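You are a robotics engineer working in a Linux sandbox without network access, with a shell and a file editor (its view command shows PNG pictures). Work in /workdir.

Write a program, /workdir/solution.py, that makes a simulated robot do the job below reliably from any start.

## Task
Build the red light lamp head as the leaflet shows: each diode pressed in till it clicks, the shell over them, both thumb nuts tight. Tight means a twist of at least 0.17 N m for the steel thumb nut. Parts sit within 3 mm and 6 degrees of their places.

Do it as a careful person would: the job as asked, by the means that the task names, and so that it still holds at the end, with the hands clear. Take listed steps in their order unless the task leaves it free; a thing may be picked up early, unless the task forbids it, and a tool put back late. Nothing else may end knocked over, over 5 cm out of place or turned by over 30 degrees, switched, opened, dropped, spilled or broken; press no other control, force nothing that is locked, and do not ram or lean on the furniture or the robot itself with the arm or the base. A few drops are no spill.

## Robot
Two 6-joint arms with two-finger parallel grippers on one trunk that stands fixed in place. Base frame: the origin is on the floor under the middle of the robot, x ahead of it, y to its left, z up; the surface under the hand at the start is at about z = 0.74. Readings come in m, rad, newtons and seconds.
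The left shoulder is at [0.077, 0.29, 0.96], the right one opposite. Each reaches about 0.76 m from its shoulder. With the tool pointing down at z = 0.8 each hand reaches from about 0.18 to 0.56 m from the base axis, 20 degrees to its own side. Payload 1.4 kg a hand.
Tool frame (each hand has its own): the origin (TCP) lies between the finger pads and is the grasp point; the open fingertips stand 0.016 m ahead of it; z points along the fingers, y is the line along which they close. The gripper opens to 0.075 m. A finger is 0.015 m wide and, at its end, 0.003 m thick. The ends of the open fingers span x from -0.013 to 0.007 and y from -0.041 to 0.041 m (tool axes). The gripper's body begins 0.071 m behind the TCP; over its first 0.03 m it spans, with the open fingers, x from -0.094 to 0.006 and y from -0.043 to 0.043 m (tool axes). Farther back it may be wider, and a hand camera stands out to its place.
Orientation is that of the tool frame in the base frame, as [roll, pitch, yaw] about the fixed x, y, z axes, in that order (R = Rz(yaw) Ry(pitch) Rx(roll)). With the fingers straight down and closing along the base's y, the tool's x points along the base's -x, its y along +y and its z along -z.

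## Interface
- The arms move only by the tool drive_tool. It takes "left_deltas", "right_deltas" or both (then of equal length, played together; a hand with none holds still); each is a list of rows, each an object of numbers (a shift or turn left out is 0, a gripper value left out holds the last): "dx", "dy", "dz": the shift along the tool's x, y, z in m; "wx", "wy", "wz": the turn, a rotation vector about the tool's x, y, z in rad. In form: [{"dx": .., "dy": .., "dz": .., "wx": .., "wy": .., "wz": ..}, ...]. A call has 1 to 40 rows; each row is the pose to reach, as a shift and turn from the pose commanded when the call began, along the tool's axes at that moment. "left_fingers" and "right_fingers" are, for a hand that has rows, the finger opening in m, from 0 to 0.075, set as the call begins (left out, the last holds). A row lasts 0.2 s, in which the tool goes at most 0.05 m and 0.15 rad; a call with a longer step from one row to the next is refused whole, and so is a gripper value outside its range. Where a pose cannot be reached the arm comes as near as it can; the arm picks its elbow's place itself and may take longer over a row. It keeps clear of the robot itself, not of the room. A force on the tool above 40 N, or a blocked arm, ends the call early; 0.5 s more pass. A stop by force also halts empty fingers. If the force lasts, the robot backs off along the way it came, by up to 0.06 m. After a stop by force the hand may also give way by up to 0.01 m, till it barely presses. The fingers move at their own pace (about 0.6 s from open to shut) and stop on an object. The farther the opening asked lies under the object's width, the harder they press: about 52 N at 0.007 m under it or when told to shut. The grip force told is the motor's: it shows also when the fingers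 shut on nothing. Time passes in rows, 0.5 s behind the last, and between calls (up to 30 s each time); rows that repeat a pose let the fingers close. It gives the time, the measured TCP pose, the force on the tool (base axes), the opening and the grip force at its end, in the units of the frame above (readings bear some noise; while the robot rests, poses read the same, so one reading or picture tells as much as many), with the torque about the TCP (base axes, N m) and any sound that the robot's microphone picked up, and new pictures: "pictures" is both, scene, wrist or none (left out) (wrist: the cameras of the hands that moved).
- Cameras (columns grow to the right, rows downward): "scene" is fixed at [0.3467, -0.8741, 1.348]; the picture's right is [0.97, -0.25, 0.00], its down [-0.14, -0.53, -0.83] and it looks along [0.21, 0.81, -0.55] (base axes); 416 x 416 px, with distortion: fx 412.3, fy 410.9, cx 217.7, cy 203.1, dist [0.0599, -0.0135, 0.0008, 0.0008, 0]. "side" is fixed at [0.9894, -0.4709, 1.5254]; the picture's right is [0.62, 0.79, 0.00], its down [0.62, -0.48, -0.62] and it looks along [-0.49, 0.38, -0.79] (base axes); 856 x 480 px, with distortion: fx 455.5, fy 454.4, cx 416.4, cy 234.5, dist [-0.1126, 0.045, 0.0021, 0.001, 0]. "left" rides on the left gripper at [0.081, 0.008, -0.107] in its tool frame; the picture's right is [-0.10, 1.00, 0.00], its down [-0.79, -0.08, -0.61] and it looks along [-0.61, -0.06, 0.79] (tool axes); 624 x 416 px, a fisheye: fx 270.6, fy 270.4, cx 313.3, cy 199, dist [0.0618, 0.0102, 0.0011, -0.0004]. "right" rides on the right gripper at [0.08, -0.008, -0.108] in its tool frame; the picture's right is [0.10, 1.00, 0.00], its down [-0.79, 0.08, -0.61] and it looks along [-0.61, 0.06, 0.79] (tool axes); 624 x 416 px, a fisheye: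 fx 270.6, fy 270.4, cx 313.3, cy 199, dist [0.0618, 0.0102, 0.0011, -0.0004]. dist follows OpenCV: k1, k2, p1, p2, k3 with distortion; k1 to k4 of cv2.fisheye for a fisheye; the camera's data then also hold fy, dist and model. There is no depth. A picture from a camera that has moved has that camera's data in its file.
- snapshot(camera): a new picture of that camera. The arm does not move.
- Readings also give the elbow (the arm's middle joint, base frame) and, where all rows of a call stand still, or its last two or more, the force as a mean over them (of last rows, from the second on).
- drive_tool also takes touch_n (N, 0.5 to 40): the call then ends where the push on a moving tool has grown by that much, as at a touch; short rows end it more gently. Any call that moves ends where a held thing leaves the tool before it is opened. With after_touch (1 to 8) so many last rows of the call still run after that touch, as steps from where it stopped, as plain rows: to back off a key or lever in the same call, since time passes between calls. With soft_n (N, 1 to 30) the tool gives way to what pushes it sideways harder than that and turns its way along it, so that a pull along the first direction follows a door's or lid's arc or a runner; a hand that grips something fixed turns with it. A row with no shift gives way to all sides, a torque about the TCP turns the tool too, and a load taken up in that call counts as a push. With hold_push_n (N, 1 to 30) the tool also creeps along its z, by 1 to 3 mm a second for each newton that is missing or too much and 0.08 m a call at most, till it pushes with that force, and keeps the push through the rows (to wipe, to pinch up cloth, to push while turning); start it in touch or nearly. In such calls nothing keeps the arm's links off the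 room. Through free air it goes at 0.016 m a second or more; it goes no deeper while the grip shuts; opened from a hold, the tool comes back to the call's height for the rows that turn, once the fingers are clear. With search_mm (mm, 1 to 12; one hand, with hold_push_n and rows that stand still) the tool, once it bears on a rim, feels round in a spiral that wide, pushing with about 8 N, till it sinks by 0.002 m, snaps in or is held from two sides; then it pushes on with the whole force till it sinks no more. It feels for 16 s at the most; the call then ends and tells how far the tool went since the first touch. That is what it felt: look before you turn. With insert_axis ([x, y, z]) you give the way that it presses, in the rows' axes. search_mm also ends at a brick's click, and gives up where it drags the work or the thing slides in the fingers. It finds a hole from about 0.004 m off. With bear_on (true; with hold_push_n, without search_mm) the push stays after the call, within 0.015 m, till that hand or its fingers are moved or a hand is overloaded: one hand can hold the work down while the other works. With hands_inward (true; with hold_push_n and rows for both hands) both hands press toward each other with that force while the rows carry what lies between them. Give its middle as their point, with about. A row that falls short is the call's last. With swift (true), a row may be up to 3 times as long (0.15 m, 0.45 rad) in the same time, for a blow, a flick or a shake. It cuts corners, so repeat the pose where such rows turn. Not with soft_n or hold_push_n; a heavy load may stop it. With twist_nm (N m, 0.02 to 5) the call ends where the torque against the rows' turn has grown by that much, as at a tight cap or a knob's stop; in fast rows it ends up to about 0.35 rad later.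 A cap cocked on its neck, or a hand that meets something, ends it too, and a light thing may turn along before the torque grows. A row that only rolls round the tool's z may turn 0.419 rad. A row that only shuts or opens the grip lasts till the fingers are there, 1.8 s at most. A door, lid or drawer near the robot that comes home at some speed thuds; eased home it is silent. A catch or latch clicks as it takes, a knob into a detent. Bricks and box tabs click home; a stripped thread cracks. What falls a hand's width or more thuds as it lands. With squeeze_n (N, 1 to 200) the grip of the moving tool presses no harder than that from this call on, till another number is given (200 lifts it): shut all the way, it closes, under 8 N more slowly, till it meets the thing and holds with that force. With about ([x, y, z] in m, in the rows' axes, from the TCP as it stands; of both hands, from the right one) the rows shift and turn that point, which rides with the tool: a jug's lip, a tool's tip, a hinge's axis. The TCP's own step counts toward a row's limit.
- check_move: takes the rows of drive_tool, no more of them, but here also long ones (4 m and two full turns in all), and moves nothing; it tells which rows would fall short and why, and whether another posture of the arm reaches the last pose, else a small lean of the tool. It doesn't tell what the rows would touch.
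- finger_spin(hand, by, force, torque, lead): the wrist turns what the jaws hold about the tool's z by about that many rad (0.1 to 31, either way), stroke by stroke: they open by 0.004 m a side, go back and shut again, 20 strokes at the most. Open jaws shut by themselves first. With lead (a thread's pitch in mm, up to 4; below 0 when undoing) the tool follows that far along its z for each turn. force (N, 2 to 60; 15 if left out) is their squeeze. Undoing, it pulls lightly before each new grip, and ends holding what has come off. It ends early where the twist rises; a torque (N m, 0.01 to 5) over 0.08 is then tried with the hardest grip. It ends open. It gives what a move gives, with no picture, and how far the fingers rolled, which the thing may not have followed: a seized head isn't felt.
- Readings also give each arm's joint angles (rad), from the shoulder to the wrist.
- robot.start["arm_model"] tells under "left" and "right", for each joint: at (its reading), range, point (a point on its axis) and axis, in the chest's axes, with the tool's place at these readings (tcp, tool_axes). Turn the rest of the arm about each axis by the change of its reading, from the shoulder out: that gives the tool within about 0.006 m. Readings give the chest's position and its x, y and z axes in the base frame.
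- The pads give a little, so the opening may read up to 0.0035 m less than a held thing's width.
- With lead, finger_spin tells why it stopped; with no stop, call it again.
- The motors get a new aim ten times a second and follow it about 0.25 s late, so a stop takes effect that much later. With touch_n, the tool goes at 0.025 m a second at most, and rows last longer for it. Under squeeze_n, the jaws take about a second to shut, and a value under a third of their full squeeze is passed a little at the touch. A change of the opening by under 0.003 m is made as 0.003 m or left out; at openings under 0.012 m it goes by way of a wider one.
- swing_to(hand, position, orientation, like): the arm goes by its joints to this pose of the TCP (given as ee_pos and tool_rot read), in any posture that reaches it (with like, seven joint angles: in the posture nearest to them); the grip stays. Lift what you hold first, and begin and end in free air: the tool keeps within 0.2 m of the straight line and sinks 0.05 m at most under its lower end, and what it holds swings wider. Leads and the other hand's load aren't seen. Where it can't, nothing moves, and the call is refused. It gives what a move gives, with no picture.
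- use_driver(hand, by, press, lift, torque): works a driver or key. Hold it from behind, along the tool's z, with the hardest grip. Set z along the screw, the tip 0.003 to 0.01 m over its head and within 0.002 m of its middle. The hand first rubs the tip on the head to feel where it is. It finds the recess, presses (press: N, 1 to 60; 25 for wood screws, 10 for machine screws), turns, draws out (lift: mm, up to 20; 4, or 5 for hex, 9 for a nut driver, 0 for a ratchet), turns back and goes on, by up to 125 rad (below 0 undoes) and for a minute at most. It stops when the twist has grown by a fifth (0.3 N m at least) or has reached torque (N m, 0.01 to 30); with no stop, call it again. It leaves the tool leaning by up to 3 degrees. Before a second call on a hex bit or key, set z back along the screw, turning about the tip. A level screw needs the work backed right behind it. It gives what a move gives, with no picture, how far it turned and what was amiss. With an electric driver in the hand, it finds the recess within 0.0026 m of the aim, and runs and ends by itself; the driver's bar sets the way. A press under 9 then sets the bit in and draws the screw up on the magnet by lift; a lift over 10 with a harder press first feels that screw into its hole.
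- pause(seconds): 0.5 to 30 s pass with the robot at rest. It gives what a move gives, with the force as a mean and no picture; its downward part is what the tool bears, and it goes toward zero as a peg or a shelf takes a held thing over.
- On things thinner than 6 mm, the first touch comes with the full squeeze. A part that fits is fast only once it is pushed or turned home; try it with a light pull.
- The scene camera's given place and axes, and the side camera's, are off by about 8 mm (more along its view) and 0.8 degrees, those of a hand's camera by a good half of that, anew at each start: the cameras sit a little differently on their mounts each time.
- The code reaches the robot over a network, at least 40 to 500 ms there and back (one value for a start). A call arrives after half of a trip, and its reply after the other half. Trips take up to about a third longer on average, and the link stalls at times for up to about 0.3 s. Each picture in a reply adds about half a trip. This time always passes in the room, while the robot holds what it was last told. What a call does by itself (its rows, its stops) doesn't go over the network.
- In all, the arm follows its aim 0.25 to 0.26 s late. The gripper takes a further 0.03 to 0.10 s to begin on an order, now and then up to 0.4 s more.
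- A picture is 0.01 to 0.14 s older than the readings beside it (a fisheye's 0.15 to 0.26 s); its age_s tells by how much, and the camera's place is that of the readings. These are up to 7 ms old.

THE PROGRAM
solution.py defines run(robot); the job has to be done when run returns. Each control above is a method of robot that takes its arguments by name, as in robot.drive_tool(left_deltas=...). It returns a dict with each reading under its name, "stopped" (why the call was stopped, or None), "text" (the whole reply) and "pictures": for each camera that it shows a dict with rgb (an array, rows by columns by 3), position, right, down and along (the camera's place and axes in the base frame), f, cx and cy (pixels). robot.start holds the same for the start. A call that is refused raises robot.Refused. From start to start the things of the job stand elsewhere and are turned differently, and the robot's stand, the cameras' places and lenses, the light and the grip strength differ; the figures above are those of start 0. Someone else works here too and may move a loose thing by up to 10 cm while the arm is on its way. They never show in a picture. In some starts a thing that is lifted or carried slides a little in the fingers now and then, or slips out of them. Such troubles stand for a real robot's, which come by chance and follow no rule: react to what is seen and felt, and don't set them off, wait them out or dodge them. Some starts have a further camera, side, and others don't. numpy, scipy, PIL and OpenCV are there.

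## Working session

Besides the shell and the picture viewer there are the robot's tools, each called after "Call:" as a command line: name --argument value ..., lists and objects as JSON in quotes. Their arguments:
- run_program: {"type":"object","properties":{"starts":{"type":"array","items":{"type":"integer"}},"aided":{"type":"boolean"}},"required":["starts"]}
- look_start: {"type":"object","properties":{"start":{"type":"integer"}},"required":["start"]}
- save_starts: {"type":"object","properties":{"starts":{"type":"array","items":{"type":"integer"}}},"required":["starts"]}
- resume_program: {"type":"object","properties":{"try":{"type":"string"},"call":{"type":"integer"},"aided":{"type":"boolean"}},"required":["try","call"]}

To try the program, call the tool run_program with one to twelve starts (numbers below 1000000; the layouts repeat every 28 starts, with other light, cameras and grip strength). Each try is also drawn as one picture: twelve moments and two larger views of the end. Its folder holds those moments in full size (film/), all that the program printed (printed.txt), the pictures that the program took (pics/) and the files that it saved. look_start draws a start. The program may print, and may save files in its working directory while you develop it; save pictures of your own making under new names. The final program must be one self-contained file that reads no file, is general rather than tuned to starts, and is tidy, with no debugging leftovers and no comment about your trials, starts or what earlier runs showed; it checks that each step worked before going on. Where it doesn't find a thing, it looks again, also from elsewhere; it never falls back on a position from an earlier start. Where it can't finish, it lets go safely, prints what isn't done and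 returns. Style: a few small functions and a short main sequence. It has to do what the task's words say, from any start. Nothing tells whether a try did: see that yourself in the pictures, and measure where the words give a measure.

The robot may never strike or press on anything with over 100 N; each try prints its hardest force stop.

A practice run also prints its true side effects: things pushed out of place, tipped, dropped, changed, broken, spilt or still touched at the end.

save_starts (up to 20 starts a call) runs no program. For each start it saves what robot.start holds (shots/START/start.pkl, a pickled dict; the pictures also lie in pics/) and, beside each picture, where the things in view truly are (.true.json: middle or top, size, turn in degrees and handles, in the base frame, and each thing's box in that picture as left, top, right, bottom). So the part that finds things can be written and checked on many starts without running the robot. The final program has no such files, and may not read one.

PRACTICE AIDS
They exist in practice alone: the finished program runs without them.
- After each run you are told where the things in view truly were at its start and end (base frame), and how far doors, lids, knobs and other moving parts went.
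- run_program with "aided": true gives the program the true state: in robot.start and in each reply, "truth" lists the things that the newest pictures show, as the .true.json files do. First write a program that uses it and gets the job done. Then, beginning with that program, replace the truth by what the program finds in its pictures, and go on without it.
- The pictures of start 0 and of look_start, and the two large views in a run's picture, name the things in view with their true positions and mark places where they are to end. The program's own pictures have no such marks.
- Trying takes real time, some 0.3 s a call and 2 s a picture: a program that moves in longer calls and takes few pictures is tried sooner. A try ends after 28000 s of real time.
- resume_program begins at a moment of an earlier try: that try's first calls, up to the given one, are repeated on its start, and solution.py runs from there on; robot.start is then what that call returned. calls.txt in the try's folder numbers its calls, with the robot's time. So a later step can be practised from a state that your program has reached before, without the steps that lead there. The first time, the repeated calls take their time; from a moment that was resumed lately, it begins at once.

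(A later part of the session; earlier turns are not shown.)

```bash
cd /workdir/dev; cat diodev.py partsv.py fit.py room.py
```

```text
from fit import *

# ---------------------------------------------------------------- diodes in pictures

# A diode's frame lies in the middle of its length, with z from the pin to the lens.
HEAD = np.concatenate([circle(24, r * MM, z * MM) for z, r in ((-5.4, 7.85), (8.2, 7.85), (10.2, 6.7), (11.8, 4.3), (12.5, 1))])
BALL = np.concatenate([circle(16, np.cos(a), np.sin(a)) for a in np.linspace(-1.4, 1.4, 9)]) * 0.009
HEAD_MIDDLE, HALF_LENGTH, RADIUS = 0.003, 0.0125, 0.008
SHADES = {'red': lambda rgb: (rgb[..., 0] - 1.6 * rgb[..., 1]) / 1.5, 'black': lambda rgb: -(rgb[..., 0] + rgb[..., 1]) / 2}


def diode_pose(head, axis):
    """The pose of a diode with the middle of its head at a point."""
    x = unit(np.cross(axis, [0.01, 0.02, 1]))
    return pose(head - axis * HEAD_MIDDLE, np.stack([x, np.cross(axis, x), axis], -1))


def head_parts(colour):
    return [(HEAD, SHADES[colour], 40)]


def pin_evidence(views, T):
    """Above zero where gold shows at the pin's place, below where the pin should be in plain view and is not."""
    pin = apply(T, np.r_[circle(6, 1.5 * MM, -8 * MM), circle(6, 1.2 * MM, -10.5 * MM)])
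    votes = []
    for view in views:
        rgb, seen = view.map(pin)
        gold = np.clip(((rgb[:, 1] - rgb[:, 2]) / (rgb.sum(1) + 30) - 0.12) * 20, -0.5, 1)
        sight = unit(view.eye - T[:3, 3]) @ T[:3, 2]
        votes.append(np.mean(gold * seen) * (sight < 0.6))
    return np.mean(votes)


def diode_starts(head, uneven):
    """The ways in which a diode may rest, with what is free in each."""
    starts = [(diode_pose(head, UP), UPRIGHT), (diode_pose(head, -UP), UPRIGHT)]
    if not uneven:
        return starts + [(diode_pose(np.r_[head[:2], TABLE + RADIUS], axis), LEVEL) for axis in circle(12)]
    return starts + [(diode_pose(head, axis), FREE) for axis in np.r_[circle(12), circle(8, 0.6, 0.8), circle(8, 0.8, -0.6)]]


def fit_diode(views, head, colour, uneven):
    """How well the diode whose head is near a point matches the views, and its pose."""
    def fitted(T, free, spans, slides):
        match, T, slides = fit_outline(views, head_parts(colour), T, free, spans, slides)
        return match + 0.2 * pin_evidence(views, T) + 0.03 * (free is UPRIGHT), T, free, slides

    _, ball, slides = fit_outline(views, [(BALL, SHADES[colour], 40)], pose(head), UPRIGHT, (6, 5, 4))
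    rough = sorted((fitted(T, free, (3, 2), slides) for T, free in diode_starts(ball[:3, 3], uneven)), key=lambda f: -f[0])
    match, T = max((fitted(T, free, (2, 1.5, 1.5, 1), slides) for _, T, free, slides in rough[:5]), key=lambda f: f[0])[:2]
    return match, diode_pose(apply(T, UP * HEAD_MIDDLE), UP if T[2, 2] > np.cos(rad(12)) else T[:3, 2])


def disc(radius):
    return cv2.getStructuringElement(cv2.MORPH_ELLIPSE, (2 * radius + 1,) * 2)


def peaks(score, least, apart):
    """Indices of the highest places of a map, best first, none within some cells of a better one."""
    score, found = score.copy(), []
    while score.max() > least and len(found) < 40:
        found.append(np.unravel_index(score.argmax(), score.shape))
        cv2.circle(score, tuple(map(int, found[-1][::-1])), apart, 0, -1)
    return found


def can_rest(P, things):
    """Whether the head of a diode at rest can be at these points: low over the table, or on the sink's board."""
    sink = of_kind(things, 'sink')[0]
    on_board = (abs(apply(inv(sink.T), P)[..., :2]) < BOARD_HALF + 0.003).all(-1)
    return abs(P[..., 2] - TABLE - 0.016 - 0.024 * on_board) < 0.016


def spot_diodes(views, around, reach, things):
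    """The places and colours of the dark or red lumps of a diode's size that the views show."""
    scores, reds, planes = [], [], [plane(on_table(*around), z, reach, 2 * MM) for z in (0.008, 0.013, 0.018, 0.022, 0.036, 0.042)]
    for P in planes:
        lumps, red, count = 0, 0, 0
        for view in views:
            rgb, seen = view.map(P)
            redness = np.clip((rgb[..., 0] - 1.8 * rgb[..., 1]) / 40, 0, 1)
            dark = cv2.medianBlur(0.5 * redness - np.log(rgb[..., 1] + 10), 3)
            lump = cv2.morphologyEx(dark, cv2.MORPH_OPEN, disc(2)) - cv2.morphologyEx(np.where(seen, dark, -5), cv2.MORPH_OPEN, disc(7))
            weight = cv2.erode(seen.astype(np.float32), disc(3)) * np.clip((0.4 - norm(P - view.eye)) / 0.1, 0, 1) * (unit(view.eye - P)[..., 2] > 0.45)
            lumps, red, count = lumps + np.clip(lump, 0, 1) * weight, red + redness * weight, count + weight
        scores.append(cv2.GaussianBlur(lumps / (count + 0.2), (0, 0), 1.5) * can_rest(P, things))
        reds.append(cv2.GaussianBlur(red / (count + 0.01), (0, 0), 1.5))
    level = np.argmax(scores, 0)
    spots = [(planes[level[k]][k], 'red' if reds[level[k]][k] > 0.3 else 'black') for k in peaks(np.max(scores, 0), 0.33, 7)]
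    others = of_kind(things, 'sink', 'shell', 'nut')
    return [(p, colour) for p, colour in spots if 0.18 < p[0] < LEAFLET_X and all(t.distance(p[None]) > 0.005 for t in others)]


def find_diodes(views, around, reach, things):
    """The loose diodes that the views show within reach of a place."""
    found, rests = [], of_kind(things, 'tray', 'dish', 'sink')
    for p, colour in spot_diodes(views, around, reach, things):
        showing = [view for view in views if view.map(p + circle(4, 0.008))[1].all() and norm(view.eye - p) < 0.4]
        if showing:
            found.append((*fit_diode(showing, p, colour, any(t.distance(p[None]) < 0.02 for t in rests)), colour, len(showing)))
    diodes = []
    for match, T, colour, count in sorted(found, key=lambda f: -f[0] - 0.1 * min(f[3], 3)):
        head = apply(T, UP * HEAD_MIDDLE)
        if match > 0.55 and can_rest(head, things) and all(t.distance(head[None]) > 0.004 for t in diodes + of_kind(things, 'sink')):
            diodes.append(Thing('diode', T, colour))
            diodes[-1].match = match  #dbg
    return diodes
from diodev import *

# ---------------------------------------------------------------- the trays, the shell and the nuts in pictures

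SHELL_HALF, NUT_HALF, NUT_RADIUS, FLOOR = 0.007, 0.007, 0.0123, 0.004
STUDS = np.array([[-0.078, 0, 0.054], [0.078, 0, 0.054]])
SEATS, SHELL_SEAT = SOCKETS + UP * 0.0055, pose(UP * (BOARD_TOP + SHELL_HALF))
HOLDER = np.array([(x, y, 13) for x in (-69, -23, 23, 69) for y in (-23, 23)]) * MM


def grey(rgb):
    return rgb[..., 2] - 0.75 * rgb[..., 0]


def bright(rgb):
    return rgb.mean(-1)


def dark(rgb):
    return -rgb.mean(-1)


def holes(middles, radius):
    return [(middle + circle(16, radius), dark, 10) for middle in middles]


def top_edge(kind, shade):
    return Thing(kind, None).corners()[24:48], shade, 80


PARTS = {'tray': [top_edge('tray', bright)] + holes(HOLDER, 0.004),
         'dish': [top_edge('dish', lambda rgb: 2 * grey(rgb))],
         'shell': [top_edge('shell', bright)] + holes(SOCKETS * [1, 1, 0] + UP * SHELL_HALF, 0.0092) + holes(STUDS * [1, 1, 0] + UP * SHELL_HALF, 0.0034),
         'lamp': [top_edge('shell', bright)] + [(np.r_[circle(16, 0.0092, SHELL_HALF), HEAD[24:] - UP * MM] + [x, y, 0], dark, 10) for x, y, _ in SOCKETS],
         'nut': [(circle(16, 0.0027, NUT_HALF), dark, 16)]}


class Sink(Thing):
    """The heat sink with what has been fitted to it, and the places where it stood for the calibration."""

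    def __init__(self):
        super().__init__('sink', on_table(0.45, -0.1))
        board = np.stack(grid(*np.outer(BOARD_HALF, [-1, 1]), [BOARD_TOP, BOARD_TOP - BOARD_THICK]), -1)
        self.parts = [(board, lambda rgb: rgb[..., 1] - rgb[..., 0], 60)]
        self.filled, self.covered, self.tight, self.places = [], False, 0, []

    def add_diode(self, socket, colour):
        self.filled.append(socket)
        self.parts.append((HEAD + SEATS[socket], SHADES[colour], 14))
        self.solids.append((*SEATS[socket, :2] / MM, 8, 8, 8, 0, 45.5, 0))

    def add_shell(self):
        self.covered, self.parts = True, [(apply(SHELL_SEAT, points), shade, count) for points, shade, count in PARTS['lamp']]
        self.solids.append((0, 0, 95, 28, 0, 0, 41.5, 0))

    def add_nut(self, stud):
        self.tight += 1
        self.solids.append((*stud[:2] / MM, 12.3, 12.3, 12.3, 0, 55.5, 0))


def find_tray(views, kind, around):
    """The grey tray of the diodes or the blue one of the shell, in a list that is empty if it does not show."""
    patch = lambda rgb: np.clip(grey(rgb) / (rgb[..., 0] + 20) * 8 + 0.2, 0, 1)
    score, T = find_rectangle(views, patch, np.array(SOLIDS[kind][0][2:4]) * MM, 0.01, around, (0.15, 0.17))
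    match, T, _ = fit_outline(views, PARTS[kind], T, ON_TABLE, (6, 4, 3, 2))
    say(kind, '%.2f %.2f' % (score, match), T[:2, 3] * 1e3)  #dbg
    return [Thing(kind, T)] * int(score > 0.4 and match > 0.25)


def white(rgb):
    return np.clip((rgb.min(-1) / (np.percentile(rgb.min(-1), 98.5) + 1) - 0.6) * 5, 0, 1)


def fit_shell(views, T, parts='shell'):
    match, T, _ = fit_outline(views, PARTS[parts], T, LEVEL, (6, 4, 3))
    return fit_outline(views, PARTS[parts], T, FREE, (4, 3, 2, 1.5))[:2]


def find_shell(views):
    """The loose shell, in a list that is empty if it does not show."""
    found = []
    for z in (FLOOR + SHELL_HALF, 0.05):
        T = find_rectangle(views, white, BOARD_HALF, z + SHELL_HALF, (0.42, -0.22), (0.2, 0.3))[1]
        found.append(fit_shell(views, shifted(T, UP * z)))
    match, T = max(found, key=lambda f: f[0])
    say('shell %.2f' % match, T[:3, 3] * 1e3, T[:3, 2] * 57)  #dbg
    return [Thing('shell', T)] * int(match > 0.45)


def find_nuts(views, around, reach, things):
    """The nuts that the views show, each by the dark hole in its even top."""
    planes, scores = [plane(on_table(*around), z + 2 * NUT_HALF, reach, MM) for z in (0, FLOOR)], []
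    for P in planes:
        dots, count = 0, 0
        for view in views:
            rgb, seen = view.map(P)
            light = cv2.GaussianBlur(np.log(bright(rgb) + 15), (0, 0), 1)
            ring = cv2.circle(np.zeros((15, 15), np.uint8), (7, 7), 7, 1)
            weight = cv2.erode(seen.astype(np.float32), disc(8)) * np.clip((0.38 - norm(P - view.eye)) / 0.1, 0, 1) * (unit(view.eye - P)[..., 2] > 0.5)
            dots, count = dots + cv2.dilate(np.clip(cv2.erode(light, ring) - light, 0, 0.6), disc(1)) * weight, count + weight
        scores.append(cv2.GaussianBlur(dots / (count + 0.2), (0, 0), 1))
    nuts, others = [], of_kind(things, 'sink', 'shell', 'tray')
    for k in peaks(np.max(scores, 0), 0.25, 20):
        p = planes[np.argmax(scores, 0)[k]][k] - UP * NUT_HALF
        if p[0] < LEAFLET_X - 0.015 and all(t.distance(p[None]) > 0.009 for t in others):
            showing = [view for view in views if view.map(p + circle(4, 0.006, NUT_HALF))[1].all()] or views
            T = fit_outline(showing, PARTS['nut'], pose(p), UPRIGHT, (3, 2))[1]
            T[2, 3] = TABLE + NUT_HALF + FLOOR * any(t.kind == 'dish' and t.distance(p[None]) < 0.0095 for t in things)
            match, T, _ = fit_outline(showing, PARTS['nut'], T, SLIDING, (2, 1.5, 1))
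            say('nut %.2f %.2f' % (np.max(scores, 0)[k], match), T[:3, 3] * 1e3)  #dbg
            nuts += [Thing('nut', T, 'steel')] * int(match > 0.45)
    return nuts
from room import *

# ---------------------------------------------------------------- fitting a thing's outline to pictures

# What may change in a fit: shifts along and turns about the base's x, y, z.
FREE, LEVEL, ON_TABLE, UPRIGHT, SLIDING = np.array([(1, 1, 1, 1, 1, 1), (1, 1, 1, 0, 0, 1), (1, 1, 0, 0, 0, 1), (1, 1, 1, 0, 0, 0), (1, 1, 0, 0, 0, 0)])


def outline(view, P, count):
    """Points along the outline of a convex body as the view shows it, their pixels and the outward normals there."""
    local = (P - view.eye) @ view.T[:3, :3]
    hull = P[cv2.convexHull((local[:, :2] / np.maximum(local[:, 2:], 0.01)).astype(np.float32), returnPoints=False)[:, 0]]
    sides = np.roll(hull, -1, 0) - hull
    ends = np.cumsum(norm(np.cross(sides, unit(hull - view.eye))))
    at = np.interp((np.arange(count) + 0.5) / count * ends[-1], np.r_[0, ends], np.arange(len(ends) + 1))
    k = at.astype(int)
    Q = hull[k] + sides[k] * (at - k)[:, None]
    uv = view.pixels(Q)
    return Q, uv, unit(view.pixels(Q + 0.001 * sides[k]) - uv) @ [[0, -1], [1, 0]]


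def find_edges(view, uv, normal, span, shade):
    """How far out from these pixels a shade falls most steeply, and how plainly (0 to 1)."""
    offsets = np.arange(-round(span * 2) - 3, round(span * 2) + 4) / 2
    lines = uv[:, None] + offsets[:, None] * normal[:, None]
    rgb = view.sample(lines)
    inner, outer = (rgb[:, :-5] + rgb[:, 1:-4]) / 2, (rgb[:, 5:] + rgb[:, 4:-1]) / 2
    fall = shade(inner - outer)
    k = peak(fall * np.exp(-0.5 * ((offsets[2:-3] + 0.25) / (span + 1)) ** 2))
    plain = np.take_along_axis(fall / (20 + (inner + outer).mean(-1) / 2), k.round().astype(int)[:, None], 1)[:, 0]
    return offsets[2] + 0.25 + k / 2, np.clip(plain * 2.5, 0, 1) * view.shows(lines).all(1)


def fit_outline(views, parts, T, free, spans, slides=0):
    """Moves a thing onto its outlines in the views, each of which may have slid by some pixels.

    Each part is a convex body: its points, the shade that is high inside it, and how many edge points to seek.
    The spans tell in mm how far each round seeks the edges. Gives the match (0 to 1), the pose and the slides.
    """
    slides = np.zeros((len(views), 2)) + slides
    prior = np.diag(1 / np.r_[[3.] * 3, [0.15] * 3, [1.2] * slides.size] ** 2)
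    for span in spans:
        rows = []
        for k, view in enumerate(views):
            for points, shade, count in parts:
                Q, uv, normal = outline(view, apply(T, points), count)
                found, plain = find_edges(view, uv + slides[k], normal, span * MM * view.f[0] / norm(Q.mean(0) - view.eye), shade)
                slope = np.einsum('inj,nj->ni', view.pixels(Q + 0.01 * MM * np.eye(3)[:, None]) - uv, normal) * 100
                rows.append(np.c_[found + normal @ slides[k], plain, view.shows(uv), np.c_[slope, np.cross(Q - T[:3, 3], slope) / MM] * free,
                                  np.kron(np.eye(len(views))[k], normal)])
        rows = np.vstack(rows)
        miss, plain, seen, J, left = *rows.T[:3], rows[:, 3:], rows[:, 0]
        for soft in (span, span / 2, 0.6):
            weight = plain / (1 + (left / soft) ** 2)
            x = np.linalg.solve(J.T * weight @ J + prior, J.T * weight @ miss)
            left = miss - J @ x
        T, slides = pose(T[:3, 3] + x[:3] * MM, rot(x[3:6]) @ T[:3, :3]), x[6:].reshape(-1, 2)
    return plain @ np.exp(-(left / 0.8) ** 2) / max(seen.sum(), min(0.7 * len(seen) / len(views), 60)), T, slides


def align(view, parts, T, free=np.zeros(6)):
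    """How well a thing shows in a view near its pose, and that pose shifted to just where the view shows it."""
    match, T, slides = fit_outline([view], parts, T, free, (4, 3, 2, 1.5))
    steps = np.diag([1, 1, 0.6]) * MM
    return match, shifted(T, np.linalg.lstsq((view.pixels(T[:3, 3] + steps) - view.pixels(T[:3, 3])).T, slides[0], rcond=None)[0] @ steps)


def track(view, parts, T):
    """Like align, for a large thing that may have slid and turned on the table."""
    return align(view, parts, fit_outline([view], parts, T, ON_TABLE, (10, 7, 5))[1], LEVEL)
from sinkv import *

# ---------------------------------------------------------------- the things and the hand as solids

# Each solid in mm: middle (x, y), half length, half width, corner radius, foot, top, wall (0: full).
SOLIDS = {'sink': [(0, 0, 95, 28, 0, 0, 27.5, 0), (-78, 0, 5, 5, 5, 0, 54, 0), (78, 0, 5, 5, 5, 0, 54, 0)],
          'tray': [(0, 0, 110, 65, 14, 0, 12.5, 2.5), (0, 0, 110, 65, 14, 0, 4, 0), (0, 0, 89, 43, 0, 0, 13, 0)],
          'dish': [(0, 0, 115, 85, 14, 0, 12, 2.5), (0, 0, 115, 85, 14, 0, 4, 0)],
          'shell': [(0, 0, 95, 28, 0, -7, 7, 0)],
          'nut': [(0, 0, 12.3, 12.3, 12.3, -7, 7, 0)],
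          'diode': [(0, 0, 8, 8, 8, -5.5, 12, 0), (0, 0, 3.5, 3.5, 3.5, -12.5, 0, 0)]}
LEAFLET_X, BEAM_X, BEAM_TOP, ARM_FOOT = 0.67, 0.172, 0.88, (0.057, 0.29)
TIP, OPEN = 0.016, 0.075
# A finger's sections in mm: z, where it ends toward -x, and its thickness. Toward +x it ends at FINGER_BACK.
FINGER = np.array([(16, -4.7, 2.7), (13, -7.4, 3.2), (9, -11, 4), (4, -15.6, 4.8), (-2, -21, 6), (-8, -26.5, 7),
                   (-20, -37, 12.5), (-34, -50, 18.5), (-47, -62, 24), (-61, -75, 26)]) * MM
FINGER_BACK = 0.0065
BODY = np.array([(x, s * y, z) for x, y, z in [(-93, 45, -53), (-50, 45, -55), (-94, 45, -100), (88, 25, -88), (110, 25, -125)]
                 for s in (-1, 0, 1)]) * MM


def finger_points(opening):
    return np.array([(x, s * (opening / 2 + y), z) for z, end, thick in FINGER for x in np.linspace(end, FINGER_BACK, 5)
                     for y in (0, thick) for s in (-1, 1)])


def hand_points(opening):
    return np.r_[finger_points(opening), BODY]


def hand_outlines(opening):
    """The outlines of the fingers and of the gripper's body as the hand's camera sees them."""
    finger = np.array([(FINGER_BACK, thick, z) for z, _, thick in FINGER] + [(end, 0, z) for z, end, _ in FINGER[::-1]]
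                      + [(FINGER_BACK, 0, TIP)]) + [0, opening / 2, 0]
    half = max(0.044, opening / 2 + 0.026)
    return [finger, finger * [1, -1, 1], np.c_[[FINGER_BACK] * 4, [-half, half, half, -half], [-0.06, -0.06, -0.14, -0.14]]]


class Thing:
    """A thing at the pose T. Once planned: its pose in the hand, the width held, and the hand's tilt at which it is upright."""

    def __init__(self, kind, T, colour=None):
        self.kind, self.T, self.colour, self.solids, self.tries = kind, T, colour, list(SOLIDS[kind]), 0
        self.grasp = self.width = self.tilt = None

    @property
    def at(self):
        return self.T[:3, 3]

    def distance(self, P):
        x, y, z = (apply(inv(self.T), P) / MM).T
        nearest = np.inf
        for x0, y0, length, width, radius, foot, top, wall in self.solids:
            a, b = abs(x - x0) - length + radius, abs(y - y0) - width + radius
            a = np.hypot(np.maximum(a, 0), np.maximum(b, 0)) + np.minimum(np.maximum(a, b), 0) - radius
            a, b = abs(a + wall / 2) - wall / 2 if wall else a, np.maximum(z - top, foot - z)
            nearest = np.minimum(nearest, np.hypot(np.maximum(a, 0), np.maximum(b, 0)) + np.minimum(np.maximum(a, b), 0))
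        return nearest * MM

    def corners(self, count=24):
        """Points round the foot and the top of its solids, in its own frame."""
        around = circle(count) @ turn(np.pi / count)
        return np.concatenate([np.sign(around) * [length - radius, width - radius, 0] + around * radius + [x, y, z]
                               for x, y, length, width, radius, foot, top, _ in self.solids for z in (foot, top)]) * MM


def of_kind(things, *kinds):
    return [t for t in things if t.kind in kinds]


def clearance(things, poses, points, enough=0.03):
    """How near the points, carried by each of the poses, come to the table, the leaflet, the robot and the things."""
    P = apply(poses, points)
    x, y, z = np.moveaxis(P, -1, 0)
    robot = np.minimum(np.maximum(x - BEAM_X, z - BEAM_TOP), np.hypot(x - ARM_FOOT[0], abs(y) - ARM_FOOT[1]) - 0.08)
    gaps = np.minimum(np.minimum(z - TABLE, LEAFLET_X + 0.25 * (z - TABLE) - x), robot)
    for thing in things:
        low, high = (f(apply(thing.T, thing.corners(8)), 0) for f in (np.min, np.max))
        near = (P[..., 2] < high[2] + enough) & (abs(P[..., :2] - (low + high)[:2] / 2) < (high - low)[:2] / 2 + enough).all(-1)
        gaps[near] = np.minimum(gaps[near], thing.distance(P[near]))
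    return np.minimum(gaps.min(-1), enough)
```

```bash
cd /workdir/dev; cat mock.py x5.py ld.py a20.py; ls /workdir; ls /workdir/tries 2>/dev/null | tail -20
```

```text
# runs ../solution.py on a kinematic stand-in, with the finding of things faked, to catch coding errors
import sys, os, pickle, numpy as np, time
sys.path.insert(0, '/workdir'); os.makedirs('/tmp/mock', exist_ok=True); start = pickle.load(open('/workdir/shots/0/start.pkl', 'rb')); os.chdir('/tmp/mock')
if os.path.exists('notes.txt'): os.remove('notes.txt')
import solution as S
from solution import *
ARMS = {}
class Robot:
    Refused = RuntimeError
    def __init__(s): s.start, s.T, s.o, s.t, s.calls = start, {k: read_pose(start, k) for k in ('left', 'right')}, dict(left=.075, right=.075), 0, 0
    def reply(s, text=''):
        r = dict(stopped=None, text=text, clock=s.t)
        for k in s.T: r.update({k + '_ee_pos': s.T[k][:3, 3], k + '_tool_rot': Rotation.from_matrix(s.T[k][:3, :3]).as_euler('xyz'), k + '_opening': s.o[k], k + '_ft_force': [0, 0, 0], k + '_moment': [0, 0, 0]})
        return r
    def snapshot(s, camera): return dict(pictures={camera: start['pictures'][camera]})
    def drive_tool(s, **kw):
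        k = 'left' if 'left_deltas' in kw else 'right'; rows = np.array([list(r.values()) for r in kw[k + '_deltas']]); text = ''
        W = [np.eye(4)] + [twist(r) for r in rows]; st = np.array([untwist(inv(a) @ b) for a, b in zip(W, W[1:])]); assert len(rows) <= 40 and norm(st[:, :3]).max() < .05 and norm(st[:, 3:]).max() < .16, st
        s.T[k] = s.T[k] @ twist(rows[-1]); s.t += .2 * len(rows) + .7; s.calls += 1
        if k + '_fingers' in kw: s.o[k] = kw[k + '_fingers'] or (ARMS[k].held.width if ARMS[k].held else .0246) - .0012
        if kw.get('touch_n') == 2: s.T[k] = shifted(s.T[k], UP * .008); ARMS[k].aim = s.T[k]; r = s.reply(); r['stopped'] = 'x'; return r
        if 'search_mm' in kw: s.T[k] = shifted(s.T[k], -UP * (.031 if 'insert_axis' in kw else .012)); text = 'heard: snap'
        return s.reply(text)
init = S.Arm.__init__
def spy(a, *x): init(a, *x); ARMS[a.side] = a
S.Arm.__init__ = spy
WORLD = [Thing('diode', diode_pose(np.array([.44 + .046 * (i // 2), .027 + .046 * (i % 2) + .09 * (i < 2), .762 - .014 * (i < 2)]), UP if i > 1 else np.array([1., 0, 0])), ('red', 'black')[i % 2]) for i in range(8)] + [Thing('nut', pose([.587, -.412, .751]), 'steel'), Thing('nut', pose([.485, -.2, .747]), 'steel')]
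for w in WORLD: w.match = 1
def cal(arms, sink, find):
    if not sink.places: sink.T = on_table(.477, -.103, .26); sink.places = [1]
    for a in arms: a.park(); a.model.sightings = [1]
S.calibrate_arms, S.dump = cal, lambda **k: None
def resight(view, sink):
    sink.match = 1
    if sink.covered and getattr(sink, 'turned', 0) > 40: sink.T = sink.T @ pose(R=turn(-.1)); sink.turned = 39.9 if sink.turned < 41 else 0
    return sink.T
S.resight_sink = resight
S.find_tray = lambda v, kind, a: [Thing(kind, on_table(.545, .05) if kind == 'tray' else on_table(.55, -.37))]
S.find_shell = lambda v: [Thing('shell', pose([.55, -.342, .751]))]
def finder(kind):
    def f(v, a, r, things):
        if r[0] > .1: return [w for w in WORLD if w.kind == kind]
        out = [t for t in things if t.kind == kind and norm(t.at[:2] - a) < .045]
        for t in out: t.T = pose(t.at) if t.T[2, 2] > .98 else t.T
        return out
    return f
S.find_diodes, S.find_nuts = finder('diode'), finder('nut')
S.track = lambda v, p, T: (1, T)
S.align, S.fit_shell, S.fit_outline = lambda v, p, T: (1, T), lambda v, T, p=0: (1, T), lambda v, p, T, *a: (1, T, 0)
R = Robot(); t0 = time.time(); S.run(R); print('time', R.t, 'calls', R.calls, 'cpu', time.time() - t0, 'pictures', len(getattr(S, 'VIEWS', [])))
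def restore(robot, name):
    st = pickle.load(open('/workdir/dev/%s.pkl' % name, 'rb'))
    class R: start = st['start']
    sink = Sink(); things = [sink]
    left, right = Arm(R, 'left', things), Arm(R, 'right', things)
    left.other, right.other = right, left
    for a, x in zip((left, right), st['models']):
        a.robot, a.model.x, a.model.sightings = robot, x, [1]
        a.q = a.chain.solve(read_pose(robot.start, a.side))[0]; a.note(robot.start); a.aim = a.read
    return st, left, right, sink


def run(robot):
    robot.start = dict(robot.pause(seconds=0.5))
    st, left, arm, sink = restore(robot, 's2')
    left.parked, arm.aim, arm.q = True, st['aim'], st['q']
    sink.T = on_table(0.3035, -0.018, rad(59.4))
    for k in range(8): sink.add_diode(k, 'red')
    sink.add_shell()
    sink.turned = 37
    stud = STUDS[0]
    def state():
        arm.look()
        (_, sy, _), (_, ny, _) = truth_of('sink', 'nut', p)
        return sy, (ny - sy + 180) % 360 - 180
    for push, sense, most in ((4, 1, 16), (10, 1, 10), (18, 1, 10), (27, 1, 5), (10, 1, 5), (27, -1, 10)):
        p, first, last = turn_back(arm, sink, stud * [1, 1, 0] + UP * (NUT_SEAT + NUT_IN_HAND))
        if sense < 0:
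            roll(arm, p + UP * 0.014, first, first - 1.8); first -= 1.8
        grip_nut(arm, pose(p, facing(first)))
        arm.push(push)
        s0, r0 = state()
        say('push', push, 'sink', s0, 'rel', r0, 'Mz', arm.moment[2])
        for k in range(most):
            first -= roll(arm, np.r_[p[:2], arm.T[2, 3]], first, first - 0.15 * sense, hold_push_n=push)
            m, F = arm.moment[2], arm.force
            m2 = [arm.note(robot.pause(seconds=0.5))['right_moment'][2] for _ in range(2)]
            s, r = state()
            say('   ', k, 'sink', s, 'rel', r, 'Mz %.2f' % m, m2, F, 'z %.1f' % ((arm.T[2, 3] - p[2]) * 1e3), 'open %.1f' % (arm.opening * 1e3))
            if abs(s - s0) >= 6: break
        release_nut(arm)
    say(arm.reply['text'])
import pickle, sys, glob, time
from room import *
np.set_printoptions(precision=1, suppress=True, linewidth=200)
def load(run, which=None):
    LOG, V, kw = pickle.load(open('/workdir/runs/%s/log.pkl' % run, 'rb'))
    views = []
    for d in V:
        v = View.__new__(View); v.__dict__.update(d)
        if not which or which(v):
            v.rgb = (cv2.imdecode(v.image, 1) if v.rgb is None else v.rgb).astype(np.float32)
            v.free = np.ones(v.rgb.shape[:2], np.float32)
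            v.hide(apply(inv(inv(v.tool) @ v.T if not hasattr(v, 'mount') else v.mount), P) for P in hand_outlines(v.opening))
            views.append(v)
    return LOG, views, kw
def runs(prefix):
    return sorted((p.split('/')[-2] for p in glob.glob('/workdir/runs/%s*/log.pkl' % prefix)), key=lambda r: (r[:3], int(r.split('start')[1])))
def save(ims, cols, name='m'):
    ims = [np.clip(i, 0, 255).astype(np.uint8) for i in ims]
    ims += [ims[0] * 0] * (-len(ims) % cols)
    cv2.imwrite('/workdir/v/%s.png' % name, np.vstack([np.hstack(ims[i:i + cols]) for i in range(0, len(ims), cols)])[..., ::-1])
import re,sys,glob
import numpy as np
for run in sys.argv[1:]:
    print('==',run); out=[]; last=None; tot=0; n=0
    for l in open('/workdir/runs/%s/notes.txt'%run):
        if 'DONE nut' in l or 'dropped' in l:
            if out: print(' '.join(out[:int(46)]),'... n=%d last %s'%(len(out),out[-1])); 
            out=[]; last=None; tot=0
        m=re.search(r'step \S+ turned (\S+) along (\S+) .*?\[ *\S+ +\S+ +(\S+) *\].*Mz (\S+) open (\S+) \[\(\[.*?\], (\S+), \d+\), \(\[.*?\], (\S+), \d+\)',l)
        if m:
            t,al,z,mz,op,sy,ny=map(float,m.groups()); rel=ny-sy
            if last is not None: tot+=(last-rel+180)%360-180
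            last=rel
            if t>35.5: out.append('%.1f:%d:%.2f%s'%(t,tot,mz,'/a%.0f'%al if al>1.5 else ''))
        elif 'regrip' in l and out: out[-1]+='|'
    if out: print(' '.join(out[:46]),'... n=%d last %s'%(len(out),out[-1]))
__pycache__
dev
pics
runs
shots
solution.py
start0
summ.py
v
```

```bash
cd /workdir/dev; ls ../runs | tail -12; cat ../runs/033*/notes.txt | cut -c1-160 | head -120; python3 a20.py 032_start1 032_start2 032_start4 032_start5
```

```text
028_start4
028_start5
028_start7
029_start5
030_start2
030_start5
031_start5
032_start1
032_start2
032_start4
032_start5
033_start2
push 4 sink -120.0 rel -69.0 Mz 0.0
    0 sink -120.0 rel -77.0 Mz 0.02 [0.03, 0.02] [ 0.6 -0.7  3.8] z -0.6 open 23.8
    1 sink -120.0 rel -86.0 Mz -0.01 [0.06, 0.04] [-1.5 -1.3  3.7] z -0.7 open 23.8
    2 sink -120.0 rel -94.0 Mz 0.03 [0.04, 0.04] [-1.  -2.4  4.3] z -0.7 open 23.8
    3 sink -120.0 rel -102.0 Mz 0.03 [0.05, 0.08] [ 0.1 -1.1  5.2] z -0.7 open 23.8
    4 sink -120.0 rel -110.0 Mz 0.02 [0.06, 0.05] [-1.9 -0.9  5.7] z -0.8 open 23.8
    5 sink -120.0 rel -118.0 Mz 0.09 [0.1, 0.09] [-0.7 -1.8  3.7] z -0.8 open 23.8
    6 sink -120.0 rel -126.0 Mz 0.21 [0.2, 0.13] [-1.9 -1.   5.9] z -0.9 open 23.8
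    7 sink -120.0 rel -130.0 Mz 0.21 [0.17, 0.15] [0.1 0.7 5.4] z -0.9 open 23.5
    8 sink -120.0 rel -130.0 Mz 0.08 [0.07, 0.02] [ 0.9 -0.4  4. ] z -1.0 open 23.0
    9 sink -120.0 rel -135.0 Mz 0.29 [0.28, 0.25] [-0.6  0.3  5.6] z -1.5 open 22.7
    10 sink -121.0 rel -141.0 Mz 0.38 [0.34, 0.25] [-0.4 -0.7  4.2] z -1.7 open 22.7
    11 sink -128.0 rel -143.0 Mz 0.29 [0.27, 0.24] [-0.2  1.4  6.8] z -1.5 open 22.7
   no lamp 0.10
push 10 sink -128.0 rel -143.0 Mz 0.07
    0 sink -128.0 rel -144.0 Mz 0.31 [0.25, 0.24] [-0.7  1.3  9.6] z -1.3 open 23.8
    1 sink -128.0 rel -144.0 Mz 0.11 [0.12, 0.14] [-1.5  2.  10.6] z -1.4 open 23.5
    2 sink -128.0 rel -144.0 Mz 0.16 [0.17, 0.13] [-0.8  0.1 10. ] z -1.9 open 22.7
    3 sink -130.0 rel -146.0 Mz 0.30 [0.27, 0.25] [ 0.6  0.5 11.6] z -2.2 open 23.0
    4 sink -137.0 rel -147.0 Mz 0.28 [0.23, 0.23] [0.2 1.6 8.4] z -2.1 open 23.0
push 18 sink -137.0 rel -148.0 Mz -0.01
    0 sink -137.0 rel -149.0 Mz 0.48 [0.37, 0.35] [-2.7  1.9 15.9] z -1.0 open 23.0
    1 sink -141.0 rel -151.0 Mz 0.42 [0.36, 0.31] [ 0.3  2.3 18.2] z -1.5 open 23.0
    2 sink -148.0 rel -153.0 Mz 0.40 [0.32, 0.31] [ 0.6  1.2 15.7] z -1.7 open 23.0
push 27 sink -149.0 rel -152.0 Mz -0.07
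    0 sink -149.0 rel -152.0 Mz 0.07 [0.04, 0.04] [-2.7  2.8 24. ] z -3.8 open 23.5
    1 sink -149.0 rel -152.0 Mz 0.18 [0.13, 0.18] [-2.3  1.7 22.6] z -5.6 open 23.0
    2 sink -149.0 rel -153.0 Mz 0.50 [0.42, 0.36] [-1.9  1.7 26. ] z -7.0 open 23.2
    3 sink -149.0 rel -161.0 Mz 0.05 [0.06, 0.07] [ 0.6  0.4 26.7] z -8.0 open 23.2
    4 sink -149.0 rel -170.0 Mz 0.13 [0.08, 0.12] [ 1.9  1.1 26.9] z -8.1 open 23.2
push 10 sink -149.0 rel -171.0 Mz 0.04
    0 sink -153.0 rel -172.0 Mz 0.30 [0.31, 0.25] [-0.2  1.   8.2] z -0.9 open 23.0
    1 sink -161.0 rel -172.0 Mz 0.33 [0.28, 0.26] [-1.1  0.  11. ] z -1.4 open 23.0
push 27 sink -161.0 rel -172.0 Mz -0.04
    0 sink -161.0 rel -172.0 Mz -0.10 [-0.08, -0.1] [ 1.7 -1.1 24.8] z -4.0 open 23.5
    1 sink -161.0 rel -172.0 Mz 0.03 [0.05, 0.06] [ 1.5  0.8 23.9] z -6.0 open 23.0
    2 sink -161.0 rel -171.0 Mz -0.36 [-0.32, -0.29] [ 1.8  0.9 25.2] z -7.7 open 23.0
    3 sink -161.0 rel -162.0 Mz -0.12 [-0.1, -0.07] [ 0.7  2.1 26. ] z -8.1 open 23.0
    4 sink -161.0 rel -153.0 Mz -0.09 [-0.1, -0.05] [ 0.6  0.7 27.4] z -8.4 open 23.0
    5 sink -161.0 rel -144.0 Mz -0.11 [-0.06, -0.13] [-1.  -0.7 28.6] z -7.9 open 23.0
    6 sink -161.0 rel -136.0 Mz -0.11 [-0.11, -0.13] [ 0.5  1.6 26.5] z -8.0 open 23.0
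    7 sink -161.0 rel -127.0 Mz -0.11 [-0.12, -0.12] [-1.7  1.2 26.9] z -7.8 open 23.0
    8 sink -161.0 rel -118.0 Mz -0.11 [-0.09, -0.1] [-0.4  1.3 28.2] z -8.1 open 23.0
    9 sink -161.0 rel -110.0 Mz -0.13 [-0.09, -0.09] [-2.1  1.3 26.8] z -7.8 open 23.0
clock: 1568.5
left_ee_pos: [0.2156, 0.4181, 0.9434]
left_tool_rot: [-3.08, -0.019, -3.11]
left_ft_force: [0.3, 0.2, 0.4]
left_mean force: [-0.1, 0.05, 0.12]
left_moment: [0.01, -0.01, -0.02]
left_opening: 0.0244
left_grip_force: 0.0
left_joint angles: [-0.569, -0.094, 0.0, 2.066, 1.218, 1.529, -0.539]
left_elbow: [0.0561, 0.297, 1.2231]
right_ee_pos: [0.2563, -0.0733, 0.7994]
right_tool_rot: [-3.098, 0.042, -1.564]
right_ft_force: [0.4, 0.1, 2.0]
right_mean force: [-0.71, -0.12, 0.57]
right_moment: [-0.04, 0.02, -0.04]
right_opening: 0.0389
right_grip_force: 0.0
right_joint angles: [0.949, 0.412, 0.0, 2.091, 0.579, 1.583, -0.628]
right_elbow: [0.1329, -0.1979, 1.202]
right joints allow a turn about the tool's z of: [2.793, -0.524]
chest position: [0.0, -0.0001, 0.96]
chest axes: [[1.0, 0.0, 0.0], [0.0, 1.0, 0.0], [0.0, 0.0, 1.0]]
== 032_start1
35.6:302:0.03 35.9:321:0.05 36.2:338:0.05 36.5:355:0.06 36.8:373:0.00 37.1:390:0.02| 37.4:409:0.06 37.7:425:0.20 37.9:441:0.38 38.2:449:0.36 38.6:449:-0.01 38.9:464:0.13| 39.1:465:0.28 39.4:465:0.27 39.7:479:0.17| 40.0:480:0.23 40.3:479:0.33 40.6:495:0.20 40.9:512:0.21 41.2:528:0.22 41.5:544:0.28 41.8:560:0.35| 42.0:561:0.02 42.3:561:0.48 42.6:575:0.37| 42.8:576:0.52| 43.1:576:0.52| 43.3:575:0.46| 43.5:575:0.54| 43.8:576:0.52| 44.0:576:0.48| 44.2:576:0.58 44.6:576:0.14 44.9:582:0.23| 45.1:582:0.38 45.4:582:0.29 45.7:597:0.24 46.0:613:0.25 46.3:627:0.25| 46.6:627:0.02| 46.9:628:0.14| 47.2:628:0.08| 47.4:627:0.18 47.7:628:0.58 48.0:643:0.36| 48.2:643:0.53 ... n=70 last 55.1:683:0.42|
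== 032_start2
35.6:311:0.03| 35.9:327:0.04| 36.2:346:0.06 36.5:364:0.03 36.8:381:0.04| 37.1:397:0.00 37.4:414:0.01 37.7:425:-0.02 37.9:434:0.17 38.2:447:0.33 38.5:458:0.42 38.8:470:0.04| 39.1:469:0.16| 39.4:470:0.21 39.7:472:0.09 40.0:488:0.14| 40.2:488:0.22| 40.5:488:0.21 40.8:489:0.31 41.1:502:0.16| 41.4:502:0.18 41.7:502:0.40| 41.9:505:0.22| 42.2:505:0.22| 42.5:505:0.22| 42.8:504:0.21| 43.0:504:0.18| 43.3:505:0.24 43.6:505:0.29 43.9:520:0.20| 44.1:520:0.43 44.5:520:0.21 44.8:533:0.29| 45.0:533:0.02| 45.3:534:0.12| 45.6:534:0.07| 45.9:534:0.07 46.2:538:0.22 46.5:555:0.27| 46.7:555:0.54 47.0:555:0.12 47.3:560:0.30| 47.6:560:0.27 47.9:560:0.29 48.2:562:0.24| 48.4:561:0.25| ... n=62 last 52.9:628:0.58|
35.6:314:0.03 35.9:332:0.06 36.2:349:0.03 36.5:367:0.05 36.8:384:0.07 37.1:401:-0.01 37.4:417:0.05 37.7:433:0.20| 37.9:443:0.36 38.2:452:0.40 38.5:460:0.26 38.8:462:0.27 39.1:477:0.32/a2 39.4:492:0.45/a2 39.7:509:0.43/a2 40.0:525:0.46/a2 40.3:539:0.47/a3 40.6:552:0.50/a6| ... n=18 last 40.6:552:0.50/a6|
== 032_start4
35.7:307:0.02| 36.0:324:0.01 36.3:341:0.00 36.6:357:0.04| 36.9:375:0.04 37.2:393:0.05 37.5:410:0.07| 37.7:420:0.02 38.0:432:0.26 38.3:445:0.46| 38.6:446:0.50 38.9:447:0.26 39.2:454:0.11| 39.5:454:0.19 39.7:454:0.37| 40.0:454:0.19 40.3:455:0.36| 40.6:455:0.11 40.8:455:0.40| 41.1:456:0.07 41.4:457:0.44| 41.7:456:-0.01 42.0:462:0.26 42.3:480:0.14| 42.5:480:0.55 42.8:481:0.15 43.1:488:0.14| 43.4:489:0.19 43.7:491:0.21| 44.0:491:0.10 44.3:494:0.21 44.6:511:0.18| 44.8:512:0.40 45.2:512:0.17| 45.4:512:0.41 45.7:513:0.09| 46.0:512:0.40 46.3:512:0.11 46.6:521:0.39| 46.9:521:0.37 47.2:523:0.20 47.5:541:0.17| 47.7:541:0.34 48.0:541:0.26| 48.3:541:0.25 48.6:541:0.25 ... n=127 last 71.6:646:0.16
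== 032_start5
35.7:325:0.01 36.0:343:0.07| 36.3:361:0.02 36.6:379:0.02| 36.9:397:0.10 37.2:414:0.07| 37.5:430:0.27 37.8:445:0.52| 38.0:445:0.23 38.3:446:0.47| 38.6:447:0.21 38.9:447:0.34| 39.1:448:0.24 39.4:448:0.35| 39.7:449:0.28 40.0:449:0.23| 40.3:450:0.21 40.6:451:0.12| 40.9:451:0.37 41.2:453:0.10| 41.4:453:0.40 41.8:453:0.03| 42.0:454:0.37 42.4:457:0.04| 42.6:457:0.45 42.9:458:0.03| 43.2:458:0.48 43.5:458:0.06| 43.8:458:0.48 44.1:461:0.10| 44.3:461:0.55 44.7:462:0.26| 44.9:462:0.49 45.2:463:0.35| 45.5:463:0.49 45.8:463:0.29| 46.0:464:0.50 46.3:464:0.32| 46.6:465:0.44 46.9:465:0.27| 47.1:465:0.39 47.5:466:0.33| 47.7:466:0.36 48.0:466:0.35| 48.3:467:0.33 48.6:467:0.42| ... n=108 last 66.4:488:-0.03
```

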